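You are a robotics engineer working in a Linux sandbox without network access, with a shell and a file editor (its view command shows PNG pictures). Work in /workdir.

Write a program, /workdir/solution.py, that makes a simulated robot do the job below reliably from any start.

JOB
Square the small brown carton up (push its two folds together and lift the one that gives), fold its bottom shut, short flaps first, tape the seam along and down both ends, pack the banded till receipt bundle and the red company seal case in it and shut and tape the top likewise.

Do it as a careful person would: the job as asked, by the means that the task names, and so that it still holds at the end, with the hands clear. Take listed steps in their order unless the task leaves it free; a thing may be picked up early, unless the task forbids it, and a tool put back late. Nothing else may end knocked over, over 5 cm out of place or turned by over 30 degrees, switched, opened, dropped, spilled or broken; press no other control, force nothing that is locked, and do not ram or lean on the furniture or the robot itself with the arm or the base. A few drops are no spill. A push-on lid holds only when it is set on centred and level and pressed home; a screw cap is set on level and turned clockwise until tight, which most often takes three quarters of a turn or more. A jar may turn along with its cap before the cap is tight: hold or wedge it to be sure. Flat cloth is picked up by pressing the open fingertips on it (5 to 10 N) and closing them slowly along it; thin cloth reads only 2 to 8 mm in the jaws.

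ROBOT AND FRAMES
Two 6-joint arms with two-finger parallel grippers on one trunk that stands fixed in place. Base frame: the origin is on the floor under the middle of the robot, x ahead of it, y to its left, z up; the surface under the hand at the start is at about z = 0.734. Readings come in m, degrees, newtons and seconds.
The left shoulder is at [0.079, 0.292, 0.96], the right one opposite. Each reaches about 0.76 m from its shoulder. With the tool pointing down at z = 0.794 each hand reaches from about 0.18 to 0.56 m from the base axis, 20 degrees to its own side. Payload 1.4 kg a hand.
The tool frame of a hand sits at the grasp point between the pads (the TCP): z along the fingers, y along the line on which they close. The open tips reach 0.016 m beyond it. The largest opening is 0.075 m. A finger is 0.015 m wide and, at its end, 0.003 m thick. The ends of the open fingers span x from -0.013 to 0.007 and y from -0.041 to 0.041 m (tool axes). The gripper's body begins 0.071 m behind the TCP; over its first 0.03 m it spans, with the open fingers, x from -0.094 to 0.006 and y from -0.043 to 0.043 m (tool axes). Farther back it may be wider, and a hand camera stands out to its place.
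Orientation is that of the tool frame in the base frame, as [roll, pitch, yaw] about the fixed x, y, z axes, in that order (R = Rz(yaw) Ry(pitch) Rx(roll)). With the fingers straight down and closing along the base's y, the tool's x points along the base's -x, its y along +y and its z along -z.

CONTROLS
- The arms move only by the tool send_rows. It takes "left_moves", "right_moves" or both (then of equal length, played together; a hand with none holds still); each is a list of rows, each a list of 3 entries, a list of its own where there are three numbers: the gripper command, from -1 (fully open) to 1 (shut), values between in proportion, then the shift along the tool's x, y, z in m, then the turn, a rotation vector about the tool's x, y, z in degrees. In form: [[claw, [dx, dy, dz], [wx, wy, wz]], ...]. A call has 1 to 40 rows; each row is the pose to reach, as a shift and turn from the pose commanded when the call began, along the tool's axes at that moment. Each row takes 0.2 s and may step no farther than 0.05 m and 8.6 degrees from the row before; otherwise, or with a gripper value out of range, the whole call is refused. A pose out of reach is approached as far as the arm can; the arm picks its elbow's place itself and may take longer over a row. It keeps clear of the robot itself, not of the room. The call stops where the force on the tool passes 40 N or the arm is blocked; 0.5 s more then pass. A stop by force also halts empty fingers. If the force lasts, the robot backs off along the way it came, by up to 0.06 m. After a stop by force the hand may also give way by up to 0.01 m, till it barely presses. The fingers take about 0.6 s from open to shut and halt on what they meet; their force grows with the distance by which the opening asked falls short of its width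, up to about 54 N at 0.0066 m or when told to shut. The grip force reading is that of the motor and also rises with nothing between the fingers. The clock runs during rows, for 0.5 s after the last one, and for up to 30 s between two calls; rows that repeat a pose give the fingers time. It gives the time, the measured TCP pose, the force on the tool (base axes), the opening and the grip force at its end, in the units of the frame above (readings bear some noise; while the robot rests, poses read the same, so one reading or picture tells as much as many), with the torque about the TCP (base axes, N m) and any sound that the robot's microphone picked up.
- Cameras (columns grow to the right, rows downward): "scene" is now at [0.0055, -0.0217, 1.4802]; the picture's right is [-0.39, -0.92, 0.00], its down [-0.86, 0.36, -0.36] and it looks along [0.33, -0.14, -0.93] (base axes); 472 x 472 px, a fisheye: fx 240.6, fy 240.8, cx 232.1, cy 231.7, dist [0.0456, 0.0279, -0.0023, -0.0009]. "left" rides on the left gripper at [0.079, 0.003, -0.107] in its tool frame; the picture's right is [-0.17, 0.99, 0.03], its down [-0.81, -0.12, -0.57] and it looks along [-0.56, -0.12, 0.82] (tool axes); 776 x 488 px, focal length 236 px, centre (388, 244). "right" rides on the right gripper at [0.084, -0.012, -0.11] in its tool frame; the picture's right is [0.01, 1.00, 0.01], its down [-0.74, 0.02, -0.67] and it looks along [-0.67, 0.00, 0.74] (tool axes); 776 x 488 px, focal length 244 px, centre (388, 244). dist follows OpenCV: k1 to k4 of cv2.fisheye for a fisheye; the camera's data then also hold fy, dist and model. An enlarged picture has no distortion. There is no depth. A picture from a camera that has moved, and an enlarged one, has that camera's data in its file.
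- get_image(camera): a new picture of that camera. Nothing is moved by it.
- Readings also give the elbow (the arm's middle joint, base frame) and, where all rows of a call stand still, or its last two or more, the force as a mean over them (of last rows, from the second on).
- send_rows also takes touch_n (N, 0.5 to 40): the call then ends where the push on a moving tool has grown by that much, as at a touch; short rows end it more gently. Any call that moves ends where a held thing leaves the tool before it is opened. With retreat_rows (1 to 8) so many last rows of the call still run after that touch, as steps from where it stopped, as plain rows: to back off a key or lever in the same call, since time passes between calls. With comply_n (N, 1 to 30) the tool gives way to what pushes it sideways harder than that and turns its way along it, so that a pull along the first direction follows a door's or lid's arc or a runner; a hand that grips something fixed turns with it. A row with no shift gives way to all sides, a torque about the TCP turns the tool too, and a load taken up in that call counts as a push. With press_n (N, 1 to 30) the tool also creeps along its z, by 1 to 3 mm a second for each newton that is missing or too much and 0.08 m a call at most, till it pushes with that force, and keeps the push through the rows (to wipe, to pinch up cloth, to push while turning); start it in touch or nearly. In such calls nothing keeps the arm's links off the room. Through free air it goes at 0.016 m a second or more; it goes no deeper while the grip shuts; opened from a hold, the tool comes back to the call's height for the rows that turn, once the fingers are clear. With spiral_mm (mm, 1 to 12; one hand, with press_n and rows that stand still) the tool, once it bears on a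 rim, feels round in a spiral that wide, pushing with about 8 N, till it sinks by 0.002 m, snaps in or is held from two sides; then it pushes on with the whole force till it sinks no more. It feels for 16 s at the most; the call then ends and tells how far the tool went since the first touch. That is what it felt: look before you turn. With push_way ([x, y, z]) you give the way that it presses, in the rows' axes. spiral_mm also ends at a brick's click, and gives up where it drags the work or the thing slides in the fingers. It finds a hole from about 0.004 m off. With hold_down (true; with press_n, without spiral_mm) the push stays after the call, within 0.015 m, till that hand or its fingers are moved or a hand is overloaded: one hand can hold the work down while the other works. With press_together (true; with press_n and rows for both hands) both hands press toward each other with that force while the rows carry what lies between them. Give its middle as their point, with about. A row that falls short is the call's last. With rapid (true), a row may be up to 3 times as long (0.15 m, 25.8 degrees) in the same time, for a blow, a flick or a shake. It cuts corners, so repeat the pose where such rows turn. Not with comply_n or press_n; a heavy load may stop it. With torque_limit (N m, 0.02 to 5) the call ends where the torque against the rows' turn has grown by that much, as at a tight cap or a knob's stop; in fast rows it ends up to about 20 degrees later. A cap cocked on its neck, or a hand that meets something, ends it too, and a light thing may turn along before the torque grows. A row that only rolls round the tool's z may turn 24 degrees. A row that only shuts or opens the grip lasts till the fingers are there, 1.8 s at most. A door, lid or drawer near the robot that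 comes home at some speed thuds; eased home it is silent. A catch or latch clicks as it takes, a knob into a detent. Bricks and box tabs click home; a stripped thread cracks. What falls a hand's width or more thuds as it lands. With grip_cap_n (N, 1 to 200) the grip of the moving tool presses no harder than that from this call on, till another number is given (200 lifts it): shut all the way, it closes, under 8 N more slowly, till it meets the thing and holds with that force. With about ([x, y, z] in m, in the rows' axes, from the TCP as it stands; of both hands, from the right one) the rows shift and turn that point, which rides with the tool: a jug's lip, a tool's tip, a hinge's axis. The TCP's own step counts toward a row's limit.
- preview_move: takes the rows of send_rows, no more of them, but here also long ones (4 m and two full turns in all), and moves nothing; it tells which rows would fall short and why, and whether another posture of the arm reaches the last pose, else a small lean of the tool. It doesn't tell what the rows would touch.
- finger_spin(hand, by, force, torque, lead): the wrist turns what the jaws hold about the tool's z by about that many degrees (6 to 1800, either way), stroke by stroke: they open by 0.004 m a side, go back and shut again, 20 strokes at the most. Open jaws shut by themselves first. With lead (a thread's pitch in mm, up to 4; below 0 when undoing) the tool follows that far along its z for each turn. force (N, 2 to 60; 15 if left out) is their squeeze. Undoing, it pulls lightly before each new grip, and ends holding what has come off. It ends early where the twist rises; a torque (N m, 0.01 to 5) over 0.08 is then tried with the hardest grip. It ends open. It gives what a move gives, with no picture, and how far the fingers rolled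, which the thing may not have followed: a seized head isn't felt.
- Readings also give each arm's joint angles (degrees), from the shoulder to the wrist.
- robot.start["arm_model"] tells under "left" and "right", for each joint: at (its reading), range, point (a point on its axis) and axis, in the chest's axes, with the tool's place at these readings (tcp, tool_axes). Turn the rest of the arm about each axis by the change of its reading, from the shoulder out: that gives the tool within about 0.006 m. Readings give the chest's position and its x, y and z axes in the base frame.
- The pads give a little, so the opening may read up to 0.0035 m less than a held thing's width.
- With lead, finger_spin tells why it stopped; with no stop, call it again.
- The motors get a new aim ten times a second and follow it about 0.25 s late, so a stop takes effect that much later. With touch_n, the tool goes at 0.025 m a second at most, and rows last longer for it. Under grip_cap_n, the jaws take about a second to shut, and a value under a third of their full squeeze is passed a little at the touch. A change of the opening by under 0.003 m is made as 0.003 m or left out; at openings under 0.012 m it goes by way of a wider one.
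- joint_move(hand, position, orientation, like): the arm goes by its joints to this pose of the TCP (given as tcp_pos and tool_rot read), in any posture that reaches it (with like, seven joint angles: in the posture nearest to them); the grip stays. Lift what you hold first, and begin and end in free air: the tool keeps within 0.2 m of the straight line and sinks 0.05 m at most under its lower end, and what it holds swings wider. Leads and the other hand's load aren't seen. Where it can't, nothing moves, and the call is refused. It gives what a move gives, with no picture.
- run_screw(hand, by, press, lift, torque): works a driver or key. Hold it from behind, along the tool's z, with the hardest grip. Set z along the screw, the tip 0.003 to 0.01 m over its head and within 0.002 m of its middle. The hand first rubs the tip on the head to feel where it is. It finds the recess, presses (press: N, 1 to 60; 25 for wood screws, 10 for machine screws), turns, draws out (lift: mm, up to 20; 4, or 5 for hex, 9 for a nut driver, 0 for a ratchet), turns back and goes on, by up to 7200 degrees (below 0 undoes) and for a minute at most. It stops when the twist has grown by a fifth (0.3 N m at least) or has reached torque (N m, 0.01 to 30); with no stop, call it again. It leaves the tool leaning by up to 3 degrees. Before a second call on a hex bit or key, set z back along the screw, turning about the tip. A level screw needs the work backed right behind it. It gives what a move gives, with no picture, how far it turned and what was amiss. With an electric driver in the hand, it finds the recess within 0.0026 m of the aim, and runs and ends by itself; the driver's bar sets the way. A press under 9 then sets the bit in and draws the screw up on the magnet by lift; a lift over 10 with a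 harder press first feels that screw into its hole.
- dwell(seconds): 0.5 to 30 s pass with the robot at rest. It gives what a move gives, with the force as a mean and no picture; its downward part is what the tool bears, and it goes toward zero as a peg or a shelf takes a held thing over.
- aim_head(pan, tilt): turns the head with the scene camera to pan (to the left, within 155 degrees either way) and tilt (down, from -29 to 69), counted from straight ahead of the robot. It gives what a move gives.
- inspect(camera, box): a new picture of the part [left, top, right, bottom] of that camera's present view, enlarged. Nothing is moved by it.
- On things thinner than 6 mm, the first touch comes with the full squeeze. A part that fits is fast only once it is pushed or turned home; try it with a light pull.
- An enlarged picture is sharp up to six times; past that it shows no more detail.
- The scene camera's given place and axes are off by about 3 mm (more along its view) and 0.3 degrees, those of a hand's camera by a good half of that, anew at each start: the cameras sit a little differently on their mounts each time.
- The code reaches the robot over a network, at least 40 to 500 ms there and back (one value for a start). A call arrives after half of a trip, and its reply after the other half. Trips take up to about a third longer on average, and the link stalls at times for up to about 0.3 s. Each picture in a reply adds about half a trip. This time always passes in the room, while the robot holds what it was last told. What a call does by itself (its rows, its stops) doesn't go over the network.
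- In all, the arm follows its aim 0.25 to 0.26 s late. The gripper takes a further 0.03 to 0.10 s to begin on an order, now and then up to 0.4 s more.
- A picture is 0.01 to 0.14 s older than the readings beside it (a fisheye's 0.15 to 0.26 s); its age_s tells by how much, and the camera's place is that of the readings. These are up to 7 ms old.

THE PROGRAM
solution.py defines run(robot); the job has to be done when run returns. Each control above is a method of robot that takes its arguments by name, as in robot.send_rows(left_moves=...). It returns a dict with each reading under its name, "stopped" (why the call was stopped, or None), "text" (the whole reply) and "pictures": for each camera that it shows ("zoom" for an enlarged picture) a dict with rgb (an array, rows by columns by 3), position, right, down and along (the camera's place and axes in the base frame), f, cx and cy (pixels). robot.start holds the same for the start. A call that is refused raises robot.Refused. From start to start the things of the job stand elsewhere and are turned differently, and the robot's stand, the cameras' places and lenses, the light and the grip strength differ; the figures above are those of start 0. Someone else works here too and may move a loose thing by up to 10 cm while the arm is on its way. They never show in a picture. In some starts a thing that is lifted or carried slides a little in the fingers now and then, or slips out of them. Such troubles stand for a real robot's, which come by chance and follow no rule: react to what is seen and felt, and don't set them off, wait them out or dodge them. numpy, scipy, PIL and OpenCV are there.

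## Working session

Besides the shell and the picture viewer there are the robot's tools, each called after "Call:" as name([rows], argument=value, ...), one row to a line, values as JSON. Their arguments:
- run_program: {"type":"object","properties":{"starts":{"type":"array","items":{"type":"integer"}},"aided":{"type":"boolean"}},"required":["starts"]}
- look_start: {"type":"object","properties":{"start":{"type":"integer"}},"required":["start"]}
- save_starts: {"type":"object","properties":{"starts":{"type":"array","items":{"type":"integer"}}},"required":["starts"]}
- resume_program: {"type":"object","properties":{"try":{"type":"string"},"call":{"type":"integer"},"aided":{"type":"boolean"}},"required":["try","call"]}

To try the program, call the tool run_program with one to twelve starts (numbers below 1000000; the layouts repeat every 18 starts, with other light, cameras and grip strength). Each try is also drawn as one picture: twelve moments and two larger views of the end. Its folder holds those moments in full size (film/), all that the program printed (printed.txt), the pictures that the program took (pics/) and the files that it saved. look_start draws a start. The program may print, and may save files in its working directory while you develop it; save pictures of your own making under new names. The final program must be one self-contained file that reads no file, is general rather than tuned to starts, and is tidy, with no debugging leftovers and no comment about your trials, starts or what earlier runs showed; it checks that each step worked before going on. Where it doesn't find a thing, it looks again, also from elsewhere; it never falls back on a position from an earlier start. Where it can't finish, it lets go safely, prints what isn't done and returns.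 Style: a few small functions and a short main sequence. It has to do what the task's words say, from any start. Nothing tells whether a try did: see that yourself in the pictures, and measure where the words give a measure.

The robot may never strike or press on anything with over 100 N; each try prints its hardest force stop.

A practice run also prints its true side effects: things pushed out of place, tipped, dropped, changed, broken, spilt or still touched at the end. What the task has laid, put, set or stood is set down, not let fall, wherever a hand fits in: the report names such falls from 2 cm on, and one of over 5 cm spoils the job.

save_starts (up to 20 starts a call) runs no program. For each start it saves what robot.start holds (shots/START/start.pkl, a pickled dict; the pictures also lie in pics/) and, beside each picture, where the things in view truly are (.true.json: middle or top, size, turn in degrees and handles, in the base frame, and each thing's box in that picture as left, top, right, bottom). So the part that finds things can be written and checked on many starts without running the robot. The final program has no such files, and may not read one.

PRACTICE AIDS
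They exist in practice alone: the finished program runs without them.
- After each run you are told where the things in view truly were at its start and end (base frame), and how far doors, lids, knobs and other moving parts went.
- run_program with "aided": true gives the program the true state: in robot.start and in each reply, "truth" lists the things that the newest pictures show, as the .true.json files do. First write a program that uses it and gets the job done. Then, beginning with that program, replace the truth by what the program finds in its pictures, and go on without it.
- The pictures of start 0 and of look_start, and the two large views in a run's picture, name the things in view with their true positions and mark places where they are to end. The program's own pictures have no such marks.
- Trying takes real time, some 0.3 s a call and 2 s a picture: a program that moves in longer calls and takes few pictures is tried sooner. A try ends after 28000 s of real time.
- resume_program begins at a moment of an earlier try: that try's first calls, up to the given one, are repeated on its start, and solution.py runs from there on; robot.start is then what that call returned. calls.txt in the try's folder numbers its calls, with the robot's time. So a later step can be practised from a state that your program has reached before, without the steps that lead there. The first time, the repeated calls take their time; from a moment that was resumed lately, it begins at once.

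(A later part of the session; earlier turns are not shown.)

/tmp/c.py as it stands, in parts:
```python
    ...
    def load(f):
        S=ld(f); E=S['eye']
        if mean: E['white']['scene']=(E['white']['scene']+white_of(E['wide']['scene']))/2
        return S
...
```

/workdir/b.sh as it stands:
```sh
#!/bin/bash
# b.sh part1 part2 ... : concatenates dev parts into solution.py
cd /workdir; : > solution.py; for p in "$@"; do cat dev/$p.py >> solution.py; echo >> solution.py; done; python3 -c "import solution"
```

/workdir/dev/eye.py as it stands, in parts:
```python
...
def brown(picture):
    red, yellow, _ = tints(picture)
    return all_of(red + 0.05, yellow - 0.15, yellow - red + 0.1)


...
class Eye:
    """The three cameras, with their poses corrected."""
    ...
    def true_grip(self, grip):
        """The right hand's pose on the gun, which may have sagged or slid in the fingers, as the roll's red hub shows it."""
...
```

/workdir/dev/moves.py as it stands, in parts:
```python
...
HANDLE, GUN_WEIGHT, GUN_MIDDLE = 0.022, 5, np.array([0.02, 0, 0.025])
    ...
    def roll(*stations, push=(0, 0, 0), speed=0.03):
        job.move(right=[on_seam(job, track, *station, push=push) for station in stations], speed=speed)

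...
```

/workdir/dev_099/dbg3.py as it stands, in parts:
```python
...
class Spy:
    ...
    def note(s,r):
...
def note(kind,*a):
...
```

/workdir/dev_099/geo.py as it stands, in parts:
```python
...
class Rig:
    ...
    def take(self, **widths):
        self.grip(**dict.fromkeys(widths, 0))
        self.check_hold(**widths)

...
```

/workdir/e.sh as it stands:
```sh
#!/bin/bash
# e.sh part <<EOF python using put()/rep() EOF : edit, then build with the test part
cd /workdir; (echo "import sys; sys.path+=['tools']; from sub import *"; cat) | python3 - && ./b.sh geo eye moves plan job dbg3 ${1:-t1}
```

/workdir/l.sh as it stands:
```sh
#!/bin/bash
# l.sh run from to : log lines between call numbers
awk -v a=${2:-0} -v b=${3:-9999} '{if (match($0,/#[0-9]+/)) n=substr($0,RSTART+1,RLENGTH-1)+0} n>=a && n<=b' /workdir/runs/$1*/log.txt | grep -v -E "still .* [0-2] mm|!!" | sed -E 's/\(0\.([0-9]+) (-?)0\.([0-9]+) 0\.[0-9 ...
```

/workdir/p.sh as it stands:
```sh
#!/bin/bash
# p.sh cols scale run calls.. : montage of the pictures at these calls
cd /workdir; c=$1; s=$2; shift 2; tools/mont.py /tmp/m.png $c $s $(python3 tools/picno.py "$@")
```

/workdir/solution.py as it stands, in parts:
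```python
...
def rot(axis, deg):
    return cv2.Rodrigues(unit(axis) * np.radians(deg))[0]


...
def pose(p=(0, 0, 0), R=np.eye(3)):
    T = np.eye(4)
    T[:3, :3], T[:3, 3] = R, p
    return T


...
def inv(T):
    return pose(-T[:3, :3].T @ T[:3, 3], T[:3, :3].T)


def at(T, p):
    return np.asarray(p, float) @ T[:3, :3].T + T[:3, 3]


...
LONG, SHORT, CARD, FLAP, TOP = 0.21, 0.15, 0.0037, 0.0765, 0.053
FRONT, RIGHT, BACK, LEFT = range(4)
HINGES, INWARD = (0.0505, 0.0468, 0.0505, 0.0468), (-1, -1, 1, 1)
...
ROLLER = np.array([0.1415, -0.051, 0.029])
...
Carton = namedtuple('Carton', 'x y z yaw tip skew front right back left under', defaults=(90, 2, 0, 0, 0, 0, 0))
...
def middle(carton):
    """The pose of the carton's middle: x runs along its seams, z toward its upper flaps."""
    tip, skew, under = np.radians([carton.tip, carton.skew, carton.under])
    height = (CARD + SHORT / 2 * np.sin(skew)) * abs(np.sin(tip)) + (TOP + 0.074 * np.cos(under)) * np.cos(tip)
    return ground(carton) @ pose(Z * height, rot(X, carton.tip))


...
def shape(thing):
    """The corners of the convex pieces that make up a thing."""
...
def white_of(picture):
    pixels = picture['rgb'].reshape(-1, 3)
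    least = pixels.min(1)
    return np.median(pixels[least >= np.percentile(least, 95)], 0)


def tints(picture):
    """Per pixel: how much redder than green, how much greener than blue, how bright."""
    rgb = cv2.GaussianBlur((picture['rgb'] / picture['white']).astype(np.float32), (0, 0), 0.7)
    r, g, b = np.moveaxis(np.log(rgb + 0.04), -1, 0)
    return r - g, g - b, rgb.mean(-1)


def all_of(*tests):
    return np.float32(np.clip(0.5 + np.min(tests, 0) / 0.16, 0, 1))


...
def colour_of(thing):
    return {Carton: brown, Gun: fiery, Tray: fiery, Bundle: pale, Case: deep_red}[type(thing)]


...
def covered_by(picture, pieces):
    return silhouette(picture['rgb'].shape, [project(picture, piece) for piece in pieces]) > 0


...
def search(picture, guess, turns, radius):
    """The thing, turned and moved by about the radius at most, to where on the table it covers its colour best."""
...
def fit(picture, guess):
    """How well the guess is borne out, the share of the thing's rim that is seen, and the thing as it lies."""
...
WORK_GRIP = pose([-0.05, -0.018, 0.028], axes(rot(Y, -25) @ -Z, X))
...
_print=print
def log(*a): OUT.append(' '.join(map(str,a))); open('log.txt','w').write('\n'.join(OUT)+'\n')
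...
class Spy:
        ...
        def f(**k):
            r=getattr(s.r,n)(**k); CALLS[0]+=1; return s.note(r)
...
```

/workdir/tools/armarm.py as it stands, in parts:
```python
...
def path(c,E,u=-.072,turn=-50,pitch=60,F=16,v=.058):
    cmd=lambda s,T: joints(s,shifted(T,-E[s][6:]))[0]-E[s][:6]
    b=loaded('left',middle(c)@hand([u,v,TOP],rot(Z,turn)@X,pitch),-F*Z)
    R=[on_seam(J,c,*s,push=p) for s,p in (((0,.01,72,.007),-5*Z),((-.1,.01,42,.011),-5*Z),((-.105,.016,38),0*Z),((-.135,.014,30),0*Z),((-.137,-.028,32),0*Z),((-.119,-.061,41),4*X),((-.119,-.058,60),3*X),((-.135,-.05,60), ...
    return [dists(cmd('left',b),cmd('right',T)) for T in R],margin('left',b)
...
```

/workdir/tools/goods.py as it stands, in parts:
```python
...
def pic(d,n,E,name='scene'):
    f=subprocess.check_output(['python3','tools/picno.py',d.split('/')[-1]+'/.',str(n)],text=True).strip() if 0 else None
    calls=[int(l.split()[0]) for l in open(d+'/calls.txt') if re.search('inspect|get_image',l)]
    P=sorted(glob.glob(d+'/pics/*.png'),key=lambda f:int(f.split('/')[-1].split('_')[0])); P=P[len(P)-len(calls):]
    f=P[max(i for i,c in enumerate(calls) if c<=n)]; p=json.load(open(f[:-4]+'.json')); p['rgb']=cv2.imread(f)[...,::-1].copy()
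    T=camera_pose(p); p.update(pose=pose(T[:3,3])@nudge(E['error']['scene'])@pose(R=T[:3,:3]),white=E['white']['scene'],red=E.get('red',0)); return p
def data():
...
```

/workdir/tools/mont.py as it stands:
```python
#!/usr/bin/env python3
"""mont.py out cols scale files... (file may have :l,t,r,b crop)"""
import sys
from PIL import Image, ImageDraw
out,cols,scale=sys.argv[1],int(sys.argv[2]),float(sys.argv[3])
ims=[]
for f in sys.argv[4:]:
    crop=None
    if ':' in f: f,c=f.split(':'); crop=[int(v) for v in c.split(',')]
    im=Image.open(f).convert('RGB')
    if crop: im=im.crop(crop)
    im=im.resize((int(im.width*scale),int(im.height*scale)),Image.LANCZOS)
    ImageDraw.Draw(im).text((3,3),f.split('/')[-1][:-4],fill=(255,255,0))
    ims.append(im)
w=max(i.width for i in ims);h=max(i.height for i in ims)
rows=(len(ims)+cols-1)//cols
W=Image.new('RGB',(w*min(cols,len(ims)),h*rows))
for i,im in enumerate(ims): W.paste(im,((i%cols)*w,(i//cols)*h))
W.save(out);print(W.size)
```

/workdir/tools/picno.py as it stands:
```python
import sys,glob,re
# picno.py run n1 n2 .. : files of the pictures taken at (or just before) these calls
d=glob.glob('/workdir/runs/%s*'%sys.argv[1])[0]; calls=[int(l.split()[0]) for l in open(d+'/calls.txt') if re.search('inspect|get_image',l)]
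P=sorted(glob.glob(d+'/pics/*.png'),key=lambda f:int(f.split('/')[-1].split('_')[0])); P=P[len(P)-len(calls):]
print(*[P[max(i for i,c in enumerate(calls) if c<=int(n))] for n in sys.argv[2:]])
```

```bash
cd /workdir; ./l.sh 102_start143 270 325 | sed 's/array//g'; grep -E "lane|grip" runs/102_start114/log.txt runs/102_start138/log.txt -h | sed 's/  */ /g; s/0\././g'; ./p.sh 4 0.6 102_start143 277 283 291 294 295 305 306 310
```

```text
 #273 see 0.91 (571 046 22 0.123 0.054 0.042) | ([0.57, 0.044, 0.758], 22.0, 0)
 place 5 (410 260 0)
 #279 hand 0.92 (565 045 22 0.118 0.053 0.041) [-6. 1. 0.] l e[ 1 -2 3] F[-4 6 1] FTF=-10 RBF=94 RW=87 [ 0.427 -0.171 0.786] y-46.0
 #289 see 0.82 (415 256 -0 0.125 0.053 0.041) | ([0.416, 0.256, 0.754], 0.0, 0)
 #290 see 0.91 (426 -168 -46 0 90 0 -0 -9 -0 90) | BW=93 [ 0.427 -0.171 0.786] y-46.0
 #294 hand 0.78 (411 257 0 0.124 0.054 0.042) [-4. 1. 0.] l e[ 3 -3 0] F[-9 2 1] FTF=-10 LW=87 [ 0.427 -0.171 0.786] y-46.0
#296 pack: the left hand does not hold what it should
 #305 see 0.92 (426 -168 -46 0 90 1 -0 -10 -0 90) | BW=93 [ 0.427 -0.171 0.786] y-46.0
 item ('banded', ([-292., 348., 13.]), 46.0, 0) ('red co', ([-116., 303., 10.]), 84.0, 0)
 lane 0.21
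 #309 see 0.85 (561 127 38 0.093 0.034 0.028) | ([0.563, 0.125, 0.751], -142.0, 0)
 place -7 (410 370 0)
 #313 still 0.26 34 mm 1
 #318 hand 1.00 (558 124 38 0.091 0.030 0.027) [-4. -0. 0.] l e[ 1 -1 3] F[-12 8 -1] FTF=-10 RBF=94 RW=87 [ 0.427 -0.171 0.786] y-46.0
#79 !! ["right hand out of reach, approached as far as the arm can: row 1 (row 1: the arm can't take that pose from this posture; short by .0 m and 3.0 degrees)"] ['carry_gun:1280', 'set_gun:922', 'grip:263']
 grip -6.8 -.6 -2.1 .98 true [-2. . 32.] droop 1.3
#250 !! ["right hand out of reach, approached as far as the arm can: row 1 (row 1: the arm can't take that pose from this posture; short by .0 m and 3.0 degrees)"] ['use_gun:1370', 'set_gun:922', 'grip:263']
 lane [ .57 .57 -.02 .46 .5 .53 .52 .57 .57 .57 .61 .6 .64 .65 .67 .66 .7 .71 .73 .74 .73 .73 .75]
 grip -6.7 -.9 -1.8 .98 true [-3. . 32.] droop .5
#297 !! ["right hand out of reach, approached as far as the arm can: row 1 (row 1: the arm can't take that pose from this posture; short by .0 m and 3.0 degrees)"] ['use_gun:1370', 'set_gun:922', 'grip:263']
 lane [ .59 .57 -.06 .44 .51 .52 .54 .57 .56 .59 .62 .61 .65 .66 .67 .68 .68 .72 .72 .74 .73 .73 .73]
 grip -7.7 -1.0 -1.7 .96 true [-1. . 33.] droop .4
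#344 !! ["right hand out of reach, approached as far as the arm can: row 1 (row 1: the arm can't take that pose from this posture; short by .0 m and 3.0 degrees)"] ['use_gun:1370', 'set_gun:922', 'grip:263']
 lane [.59 .49 .51 .47 .5 .54 .55 .57 .59 .62 .64 .64 .66 .67 .65 .67 .71 .71 .72 .72 .73 .73 .72]
 lane [.39 .38 .39]
 lane .63
 lane .65
 grip -6.2 -1.1 -2.5 .98 true [-3. 1. 32.] droop .9
#539 !! ["right hand out of reach, approached as far as the arm can: row 1 (row 1: the arm can't take that pose from this posture; short by .0 m and 3.0 degrees)"] ['use_gun:1370', 'set_gun:922', 'grip:263']
 lane [.52 .49 .53 .41 .44 .45 .49 .51 .49 .54 .51 .55 .59 .6 .63 .65 .67 .66 .7 .67 .7 .72 .72]
 lane [.49 .45 .4 ]
 grip 8.9 .4 5.6 1.00 true [-1. -2. 28.] droop 1.8
 lane [ .64 .63 .6 .74 .78 .79 .8 .81 .83 .83 .85 .83 .82 .04 .01 .01 . -.01 .3 .93 .92 .92 .92]
 grip 8.7 .3 5.1 1.00 true [-1. -2. 29.] droop 1.8
 lane [.71 .68 .67 .75 .78 .78 .8 .82 .82 .84 .83 .84 .85 .88 .88 .86 .9 .91 .92 .93 .94 .92 .92]
 lane [1.05 .85 .59]
 lane .39
 lane .68
 grip 9.5 .4 6.5 1.00 true [-1. -1. 25.] droop 1.9
 lane [.74 .67 .67 .72 .71 .72 .75 .76 .78 .81 .8 .83 .84 .84 .86 .89 .87 .89 .91 .88 .89 .92 .93]
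 lane [.38 .39 .46]
(1860, 584)
```

View /tmp/m.png

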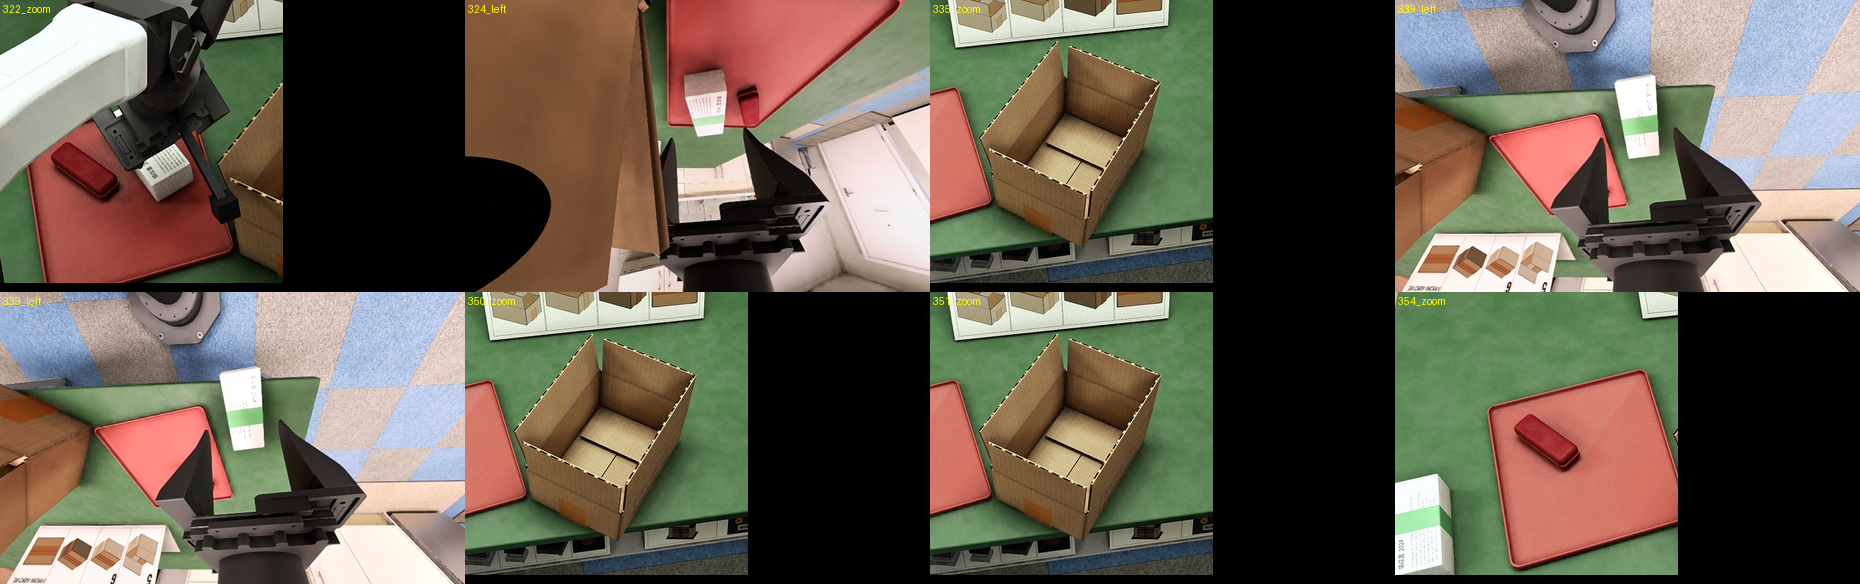

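```bash
cd /workdir && cat > tools/packed.py <<'E'
import sys; sys.path[:0]=['/workdir/tools']
from goods import *
from solution import _print
rows=[]
for d in sorted(glob.glob('runs/09[1457]_*')+glob.glob('runs/10*_*')):
    F=[pickle.load(open(f,'rb'))|dict(n=int(f.split('/S')[1][:-4])) for f in glob.glob(d+'/S*.pkl')]; S={s['k']:s for s in F}
    if 9 not in S or 8 not in S: continue
    E=S[9]['eye']; c=Carton(*S[8]['S']['carton'][1])
    if d<'runs/102': E['white']['scene']=(E['white']['scene']+white_of(E['wide']['scene']))/2
    T=open(d+'/log.txt').read(); ns=[int(n)+1 for n in re.findall(r'#(\d+) see.*\n  item.*banded., array\(\[ *-?\d\.',T)]
    if not ns: ns=[S[8]['n']]
    o=[]
    for n,kind in ((S[8]['n'],Bundle),(ns[0],Bundle),(ns[0],Case),(ns[-1],Case)):
        p=pic(d,n,E); rim = at(middle(c), list(product((-0.09, 0.09), (-0.06, 0.06), [HINGES[FRONT] + FLAP])))
        mouth, whole = (covered_by(p, pieces) for pieces in ([rim], shape(kind(*c[:4])))); m=colour_of(kind(0,0,0))(p)>.7; y=tints(p)[1]
        o+=[(m&(y<th))[mouth].sum()/whole.sum() for th in ((.3,.2,.15,.12) if kind is Bundle else (9,))]
    rows.append(o); 
    if max(o[:4])>.04 or min(o[4:8])<.25 or o[8]>.03 or o[9]<.3: _print(d[5:],np.round(o,2))
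R=np.array(rows); _print(len(R),R.max(0),np.sort(R,0)[1])
E
python3 tools/packed.py
```

```text
091_start2 [0.53 0.03 0.02 0.02 0.6  0.4  0.36 0.34 0.   0.65]
091_start6 [0.07 0.   0.   0.   0.32 0.3  0.29 0.28 0.   0.27]
094_start10 [0.33 0.03 0.03 0.02 0.4  0.37 0.36 0.35 0.   0.53]
094_start14 [0.12 0.03 0.03 0.02 0.39 0.36 0.33 0.32 0.   0.42]
094_start3 [0.05 0.01 0.01 0.01 0.35 0.33 0.33 0.32 0.   0.58]
094_start5 [0.07 0.02 0.01 0.01 0.33 0.31 0.3  0.3  0.   0.69]
094_start9 [0.07 0.02 0.02 0.02 0.48 0.34 0.33 0.32 0.   0.52]
095_start16 [0.05 0.02 0.02 0.01 0.38 0.38 0.37 0.37 0.   0.6 ]
095_start20 [0.05 0.02 0.01 0.   0.35 0.34 0.32 0.31 0.   0.6 ]
095_start24 [0.31 0.   0.   0.   0.33 0.32 0.3  0.29 0.   0.63]
095_start25 [0.18 0.01 0.   0.   0.34 0.34 0.33 0.32 0.   0.24]
095_start31 [0.21 0.   0.   0.   0.29 0.28 0.25 0.24 0.   0.43]
095_start35 [0.09 0.   0.   0.   0.36 0.36 0.35 0.34 0.   0.66]
097_start18 [0.09 0.   0.   0.   0.38 0.37 0.37 0.36 0.   0.47]
097_start38 [0.07 0.02 0.02 0.01 0.37 0.36 0.35 0.34 0.   0.58]
097_start49 [0.25 0.   0.   0.   0.42 0.34 0.32 0.31 0.   0.6 ]
097_start53 [0.18 0.   0.   0.   0.37 0.36 0.36 0.35 0.   0.66]
102_start114 [0.55 0.01 0.   0.   0.54 0.3  0.29 0.27 0.   0.7 ]
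102_start126 [0.17 0.   0.   0.   0.37 0.37 0.36 0.36 0.   0.4 ]
102_start127 [0.02 0.   0.   0.   0.31 0.3  0.29 0.28 0.   0.27]
102_start128 [0.59 0.03 0.02 0.02 0.5  0.37 0.36 0.34 0.   0.63]
102_start138 [0.16 0.01 0.01 0.01 0.36 0.34 0.33 0.32 0.   0.73]
102_start143 [0.24 0.   0.   0.   0.24 0.   0.   0.   0.   0.  ]
27 [0.593 0.03  0.027 0.024 0.602 0.396 0.375 0.369 0.    0.736] [0.02  0.    0.    0.    0.291 0.279 0.246 0.236 0.    0.243]
```

```bash
cd /workdir && cat > /tmp/c.py <<'E'
import sys; sys.path[:0]=['/workdir/tools']
import goods
from goods import *
from solution import _print
ld=pickle.load
def load(f):
    S=ld(f); E=S['eye']; E['white']['scene']=(E['white']['scene']+white_of(E['wide']['scene']))/2
    return S
pickle.load=load; D=[d for d in data() if isinstance(d[3],Bundle)]; R=[]
for th in (.3,.26,.22,.2):
    def pale(picture):
        red, yellow, light = tints(picture)
        return all_of(0.35 - red, th - yellow, light - 0.25, np.maximum(red + 0.1, light - 0.7))
    solution.pale=pale; r=np.array([(sh,*s[:2]) for _,sh,s in (fit(p,t) for a,n,p,t in D)]); R.append(r)
    _print(th,np.sort(r[:,0])[:8],r[:,0].mean().round(3),np.sort(np.linalg.norm(r[:,1:]-R[0][:,1:],axis=1))[-3:]*1000)
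E
python3 /tmp/c.py
```

```text
0.3 [0.679 0.741 0.825 0.84  0.85  0.853 0.857 0.87 ] 0.901 [0. 0. 0.]
0.26 [0.675 0.741 0.762 0.827 0.845 0.85  0.853 0.853] 0.887 [0.055 0.078 0.08 ]
0.22 [0.615 0.679 0.762 0.773 0.803 0.812 0.812 0.831] 0.857 [0.09  0.096 0.193]
0.2 [0.603 0.679 0.762 0.773 0.789 0.812 0.812 0.816] 0.844 [0.099 0.117 0.182]
```

```bash
cd /workdir && ./e.sh all <<'E'
rep('eye','0.3 - yellow, light - 0.25','0.26 - yellow, light - 0.25')
rep('job','''    note('item', item)
    note('lane', picture, (colour_of(item)(picture)[mouth] > 0.7).sum() / whole.sum())
    return (colour_of(item)(picture)[mouth] > 0.7).sum() > 0.1 * whole.sum()''','''    share = ((colour_of(item)(picture) - brown(picture))[mouth] > 0.6).sum() / whole.sum()
    note('item', item)
    note('lane', picture, share)
    return share > 0.1''')
E
sed -i 's/m=colour_of(kind(0,0,0))(p)>.7/m=colour_of(kind(0,0,0))(p)-brown(p)>.6/' tools/packed.py; python3 tools/packed.py | tail -7; ./l.sh 102_start114 200 252; ./p.sh 4 0.7 102_start114 254 301 348
```

```text
095_start31 [0.   0.   0.   0.   0.25 0.25 0.24 0.24 0.   0.52]
102_start143 [0. 0. 0. 0. 0. 0. 0. 0. 0. 0.]
27 [0.026 0.026 0.026 0.024 0.5   0.377 0.375 0.369 0.    0.755] [0.    0.    0.    0.    0.245 0.245 0.241 0.236 0.    0.306]
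 #209 see 0.86 (419 -168 -48 0 87 48 90 46 91 0) | FBF=49
=== #209 t=483 5 tape_seam
 #210 see 0.88 (428 -675 10) | 
 #211 see 0.85 (419 -168 -48 0 86 48 90 46 91 0) | FBF=49
 weight 5.1 r e[-13 6 -32] F[ 0 0 -9]
 weight 5.1 r e[-13 5 -32] F[ 0 -1 -9]
 #224 hand 0.78 (423 -170 -48 0 87 50 90 46 91 0) [5. 2. 0.] l e[ 0 0 -1] F[2 0 4] BBF=50 FBF=49 LBF=93 RBF=94 RW=87 [ 0.423 -0.167 0.863] y-48.0
 #226 hand 0.42 (417 -168 -48 0 85 49 90 46 91 0) [-0. -2. 0.] l e[ 47 -68 84] F[-1 2 16] BBF=90 FBF=90 LBF=93 RBF=94 RW=87 [ 0.423 -0.169 0.863] y-48.0
 grip -6.8 -0.6 -2.1 0.98 true [-2. 0. 32.] droop 1.3
 heard rip, rip
 heard rip, rip
 heard rip, rip, rip, rip, rip, rip
 heard rip, rip
 heard rip
 heard snap
(1629, 341)
```

View /tmp/m.png

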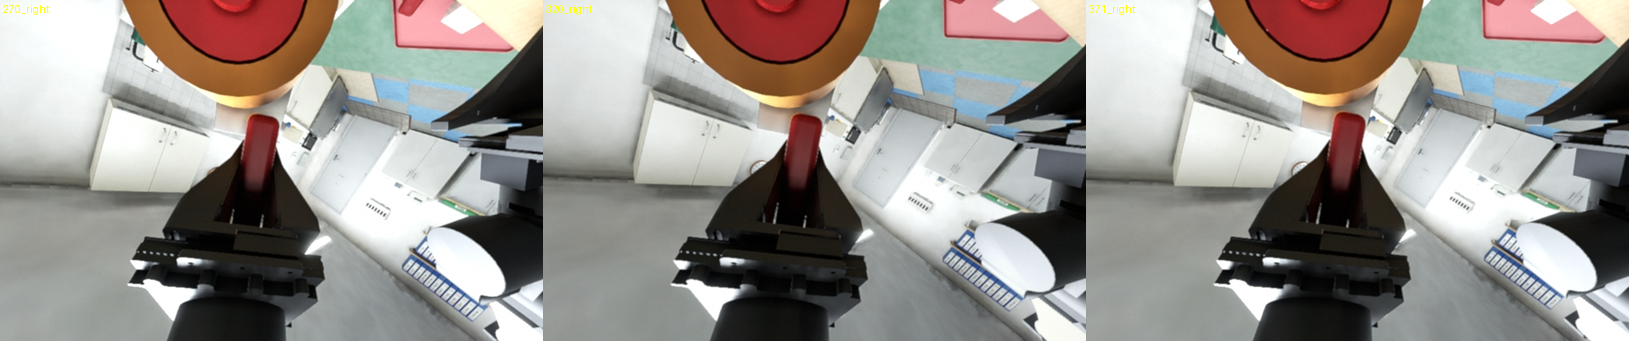

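```bash
cd /workdir && cat tools/roller.py; cat > /tmp/c.py <<'E'
import sys; sys.path[:0]=['/workdir','/workdir/tools']
from solution import *
from solution import _print
for d in sorted(glob.glob('runs/09[57]_*')+glob.glob('runs/102_*')):
    T=open(d+'/log.txt').read()
    L=[np.array(l.split(),float) for l in re.findall(r'lane \[(.*)\]',T)]
    _print(d[5:],' '.join(''.join('#' if v>.1 else '.' for v in l) if (l<=.1).any() else 'ok%d'%len(l) for l in L))
E
python3 /tmp/c.py
```

```text
import sys; sys.path[:0]=['/workdir','/workdir/tools']
from solution import *
from solution import _print
# roller.py run from to x y ztop yaw weight
J=pickle.load(open(glob.glob('runs/%s*/J.pkl'%sys.argv[1])[0],'rb')); x,y,z,yaw,W=map(float,sys.argv[4:9]); R=rot(Z,yaw); M=inv(pose([x,y,z],R))
for n,s,b,c,r,lead,st,F,op,goal,wh in J:
    if s=='right' and int(sys.argv[2])<=n<=int(sys.argv[3]):
        L=levers(s,r,at(inv(WORK_GRIP),ROLLER))@R; tau=STIFFNESS*np.radians(c+SAG-r)-levers(s,r,at(inv(WORK_GRIP),GUN_MIDDLE))@(Z*W)
        fr=STIFFNESS*np.radians(LAG); mv=np.clip((r-b)/.3,-1,1); tau2=tau-fr*mv; w=1/(fr*(1-.7*abs(mv)))
        f=np.linalg.lstsq(L*w[:,None],tau2*w,rcond=None)[0]; G=M@wh@inv(WORK_GRIP)
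        _print(n,(at(G,ROLLER)*1000).round().astype(int),'slope %.0f'%np.degrees(np.arctan2(-G[2,0],G[0,0])),'F',f.round().astype(int),'op%.1f'%(op*1e3),end=' | ' if n%2 else '\n')
095_start16 ok23 ok3 ok23 ok3
095_start20 ok23 ok3 ok23 ..# ok23 ..# ok23 ok3
095_start24 ok23 ok3 ok23 ok3
095_start25 ok23 ok3 ok23 ok3
095_start31 ok23 ok3 ok23 ok3
095_start35 ok23 ok3 ok23 ok3
097_start18 ok23 ok3
097_start26 ok23 ok3 ok23 ok3
097_start38 ok23 ok3 ok23 ok3
097_start42 ok23 ok3 ok23 ok3
097_start49 ok23 ok3 ok23 ok3
097_start53 ok23 ok3 ok23 ok3
102_start114 ##.#################### ##.#################### ok23 ok3 ok23 ok3
102_start126 ok23 ok3 ok23 ok3
102_start127 ok23 ok3 ok23 ok3
102_start128 ok23 ok3 ok23 ok3
102_start138 #############.....##### ok23 ok3 ok23 ok3
102_start143 ok23 ok3 ok23 ok3
```

```bash
cd /workdir && python3 tools/roller.py 102_start114 236 242 .419 -.168 .911 -48 5.1; echo; python3 tools/roller.py 102_start114 283 289 .419 -.168 .911 -48 5.1; echo; python3 tools/roller.py 102_start114 330 336 .419 -.168 .911 -48 5.1; echo; grep -B1 "lane" runs/102_start114/log.txt | grep see | head -3;  grep -E "lane \[[^]]{10,30}\]|=== .* tape" -B2 runs/095_start20/log.txt | grep -v "lane.\{40\}" | tail -9 | cut -c1-110; ls runs/095_start20/pics/*right.png | tail -6 | tr '\n' ' '; tools/mont.py /tmp/m.png 3 0.6 $(ls runs/095_start20/pics/*right.png | tail -5 | sed -n '1p;3p;5p')
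```

```text
236 [-55  15  10] slope 53 F [  2   3 -10] op21.8
237 [-99  12   9] slope 41 F [ 0  0 -5] op21.8 | 238 [-125   11   -2] slope 32 F [ 5  4 -5] op21.8
239 [-119    8    0] slope 31 F [ 6  1 -3] op21.8 | 240 [-127   11  -21] slope 32 F [ 4  4 -1] op21.8
241 [-126   15  -44] slope 41 F [ 6  0 -5] op21.8 | 242 [-129   23  -40] slope 61 F [ 3 -1 -1] op21.8

283 [-51  18  10] slope 53 F [ 1  2 -9] op21.8 | 284 [-98  18   9] slope 41 F [-1  0 -4] op21.8
285 [-123   19   -1] slope 32 F [ 4  3 -5] op21.8 | 286 [-104    5    8] slope 28 F [ 2  0 -2] op21.8
287 [-126   17  -21] slope 32 F [ 4  3 -1] op21.8 | 288 [-125   21  -43] slope 41 F [ 6  1 -4] op21.8
289 [-128   28  -40] slope 61 F [ 4  1 -3] op21.8 | 
330 [-54   3  11] slope 54 F [ 1  3 -9] op21.8
331 [-100    1   10] slope 41 F [ 0  0 -4] op21.8 | 332 [-125    0   -2] slope 32 F [ 5  4 -5] op21.8
333 [-117   -5    2] slope 30 F [ 4  0 -2] op21.8 | 334 [-125   -1  -20] slope 32 F [ 4  3 -2] op21.8
335 [-124    2  -44] slope 41 F [ 6  1 -4] op21.8 | 336 [-126    9  -39] slope 61 F [ 4  0 -2] op21.8

 #255 see 0.85 (0.419 -0.169 0.730 -48 0 87 83 90 90 90 0) | FBF=90
 #302 see 0.90 (0.419 -0.169 0.730 -47 0 87 80 90 90 90 0) | FBF=90
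 #349 see 0.93 (0.420 -0.170 0.730 -47 0 87 79 90 90 90 0) | FBF=90
--
 #443 see 0.80 (0.420 -0.144 0.730 -43 0 90 81 90 90 90 90) | 
  lane [-0.05 -0.02  0.74]
--
 #492 see 0.80 (0.420 -0.145 0.730 -44 0 90 78 90 90 90 90) | 
  lane [-0.01 -0.    0.86]
--
 #541 see 0.77 (0.420 -0.145 0.730 -44 0 90 80 90 90 90 90) | 
  lane [0.24 0.23 0.33]
runs/095_start20/pics/472_right.png runs/095_start20/pics/502_right.png runs/095_start20/pics/523_right.png runs/095_start20/pics/553_right.png runs/095_start20/pics/575_right.png runs/095_start20/pics/604_right.png (1395, 292)
```

View /tmp/m.png

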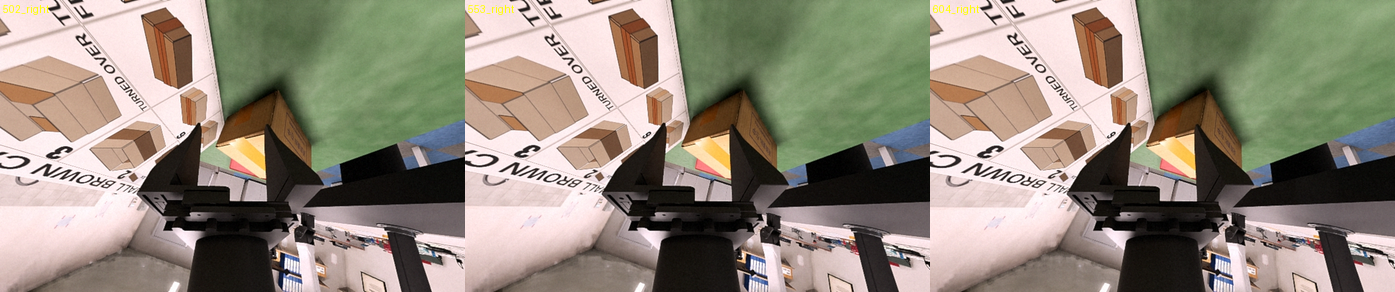

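```bash
cd /workdir && cat > tools/track.py <<'E'
import sys; sys.path[:0]=['/workdir','/workdir/tools']
from solution import *
from solution import _print
# track.py globs : believed roller position (u,v,z from top) after each roll call of every pass
R=[];N=[]
for d in sorted(sum((glob.glob('runs/'+a+'*') for a in sys.argv[1:]),[])):
    J=pickle.load(open(d+'/J.pkl','rb')); lines=open(d+'/log.txt').read().split('\n')
    for i,l in enumerate(lines):
        m=re.match(r' #(\d+) see \S+ \(([^)]*)\)',l)
        if m and len(m[2].split())==11: c=Carton(*map(float,m[2].split())); n0=int(m[1])
        if l.startswith('   grip'):
            x,_,a=map(float,l.split()[1:4]); grip=pose([x/1000,0,0])@WORK_GRIP@pose(R=rot(Y,a))
            P=[(at(inv(middle(c))@e[10]@inv(grip),ROLLER)-Z*TOP)*1000 for e in J if e[0]>n0 and e[0]<n0+45 and e[1]=='right' and 'roll' in e[6]]
            res=[k for k in lines[i:i+22] if 'lane [' in k][:2]; ok=all((np.array(k.split('[')[1][:-1].split(),float)>.1).all() for k in res)
            t=re.search(r'true \[(.*)\] droop (\S+)',l)
            if len(P)>=12: R.append(P[:4]+P[-8:]); N.append((d[5:],c.under,ok,x,a,t and (t[1].split()[2],t[2])))
R=np.array(R); np.set_printoptions(precision=0)
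for k,n in enumerate('uvz'): _print(n,'mean',R[:,:,k].mean(0),'sd',R[:,:,k].std(0))
for r,n in zip(R,N):
    if not n[2]: _print(n,'v',r[:,1],'z',r[[0,1,10],2],'u',r[[1,10],0])
_print('ok v range first',np.sort([r[1,1] for r,n in zip(R,N) if n[2]])[[0,1,-2,-1]],'last',np.sort([r[10,1] for r,n in zip(R,N) if n[2]])[[0,1,-2,-1]])
_print([(n[4],n[5]) for n in N[::2]])
E
python3 tools/track.py 094 095 097 102
```

```text
u mean [ 127.  122.  106.   62.  -52.  -92. -119. -116. -120. -118. -122. -144.] sd [2. 2. 2. 2. 2. 2. 2. 4. 2. 2. 2. 2.]
v mean [ 8.  9.  8. -0. 10.  5.  5.  2.  5.  9. 15. 12.] sd [3. 3. 3. 3. 3. 3. 3. 3. 3. 3. 3. 4.]
z mean [-52. -12.  24.  10.  10.  10.  -6.  -6. -23. -47. -45. -45.] sd [2. 2. 2. 2. 2. 2. 2. 3. 2. 2. 2. 5.]
('095_start20', 90.0, False, -0.1, -2.1, ('30.', '1.0')) v [10.  9.  8. -3. 10.  5.  5. -1.  3.  7. 12. 18.] z [-51. -11. -45.] u [ 124. -117.]
('095_start20', 90.0, False, -0.1, -2.3, ('30.', '1.1')) v [16. 18. 16.  6. 15. 11. 13.  9. 10. 14. 19. 23.] z [-52. -12. -46.] u [ 124. -118.]
('102_start114', 0.0, False, -6.8, -2.1, ('32.', '1.3')) v [ 8.  9.  6. -3.  8.  5.  4.  1.  4.  8. 16.  9.] z [-52. -15. -45.] u [ 118. -125.]
('102_start114', 0.0, False, -6.7, -1.8, ('32.', '0.5')) v [14. 15. 15.  5. 12. 11. 13. -1. 11. 15. 22. 16.] z [-52. -15. -45.] u [ 118. -125.]
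('102_start138', 0.0, False, 8.9, 5.6, ('28.', '1.8')) v [ 7.  8. 10.  2. 14.  8.  5.  2.  5. 12. 17. 10.] z [-52.  -9. -45.] u [ 124. -121.]
ok v range first [-3.  2. 12. 18.] last [ 5.  7. 20. 26.]
[(1.4, ('27.', '1.3')), (0.9, ('35.', '0.7')), (-0.7, ('30.', '-0.1')), (-0.4, ('35.', '0.4')), (0.0, ('32.', '0.6')), (0.6, ('31.', '1.1')), (0.3, ('32.', '-0.3')), (0.4, ('33.', '2.0')), (-1.3, ('29.', '1.5')), (-2.3, ('30.', '1.1')), (2.1, ('31.', '0.9')), (-0.3, ('36.', '0.4')), (2.4, ('34.', '1.0')), (3.3, ('33.', '0.8')), (-0.1, ('33.', '0.7')), (3.5, ('33.', '2.4')), (0.1, ('29.', '1.0')), (0.1, ('32.', '0.7')), (2.5, ('29.', '1.3')), (0.2, ('27.', '0.8')), (-1.8, ('32.', '0.5')), (-2.5, ('32.', '0.9')), (1.3, ('32.', '1.1')), (-0.3, ('29.', '0.7')), (-0.2, ('35.', '0.9')), (5.1, ('29.', '1.8')), (2.0, ('36.', '0.6'))]
```

```bash
cd /workdir && ./e.sh all <<'E'
rep('moves','''    job.take(right=HANDLE)
''','''    job.take(right=HANDLE)
    if grip is WORK_GRIP:
        job.learn_grip()
''','''slope, across=0.003, push''','''slope, across=-0.001, push''',
'''(0.122, 0.016, 92), (0.105, 0.016, 90), speed''','''(0.122, 0.016, 92), (0.105, 0.016, 90, 0.003), speed''',
'''roll((0.105, 0.01, 90), (0.06, 0.01, 88), push''','''roll((0.105, 0.01, 90, 0.003), (0.06, 0.01, 88, 0.004), push''',
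'''(0, 0.01, 72, 0.007), (-0.1, 0.01, 42, 0.011)''','''(0, 0.01, 72, 0.006), (-0.1, 0.01, 42, 0.009)''')
rep('job','''    def look_at_gun(self):
        self.gun_grip = self.eye.true_grip(WORK_GRIP)
''','''    def learn_grip(self):
        self.gun_grip, self.first_seen_grip = WORK_GRIP, self.eye.seen_grip(WORK_GRIP)

    def look_at_gun(self):
        """Allows for how far the gun has sagged or slid in the fingers since they took it."""
        self.gun_grip = WORK_GRIP @ inv(self.first_seen_grip) @ self.eye.seen_grip(self.first_seen_grip)
''','''        self.eye, self.gun_weight, self.gun_grip = Eye(self), GUN_WEIGHT, WORK_GRIP
''','''        self.eye, self.gun_weight = Eye(self), GUN_WEIGHT
        self.gun_grip = self.first_seen_grip = WORK_GRIP
''')
rep('eye','''    def true_grip(self, grip):
        """The right hand's pose on the gun, which may have sagged or slid in the fingers, as the roll's red hub shows it."""''','''    def seen_grip(self, grip):
        """The right hand's pose on the gun, as the roll's red hub shows it."""''')
E
sed -i "s/if l.startswith('   grip'):/if l.startswith('   grip') and 'weight' not in lines[i+1]:/" tools/track.py
```

```text
(no output)
```

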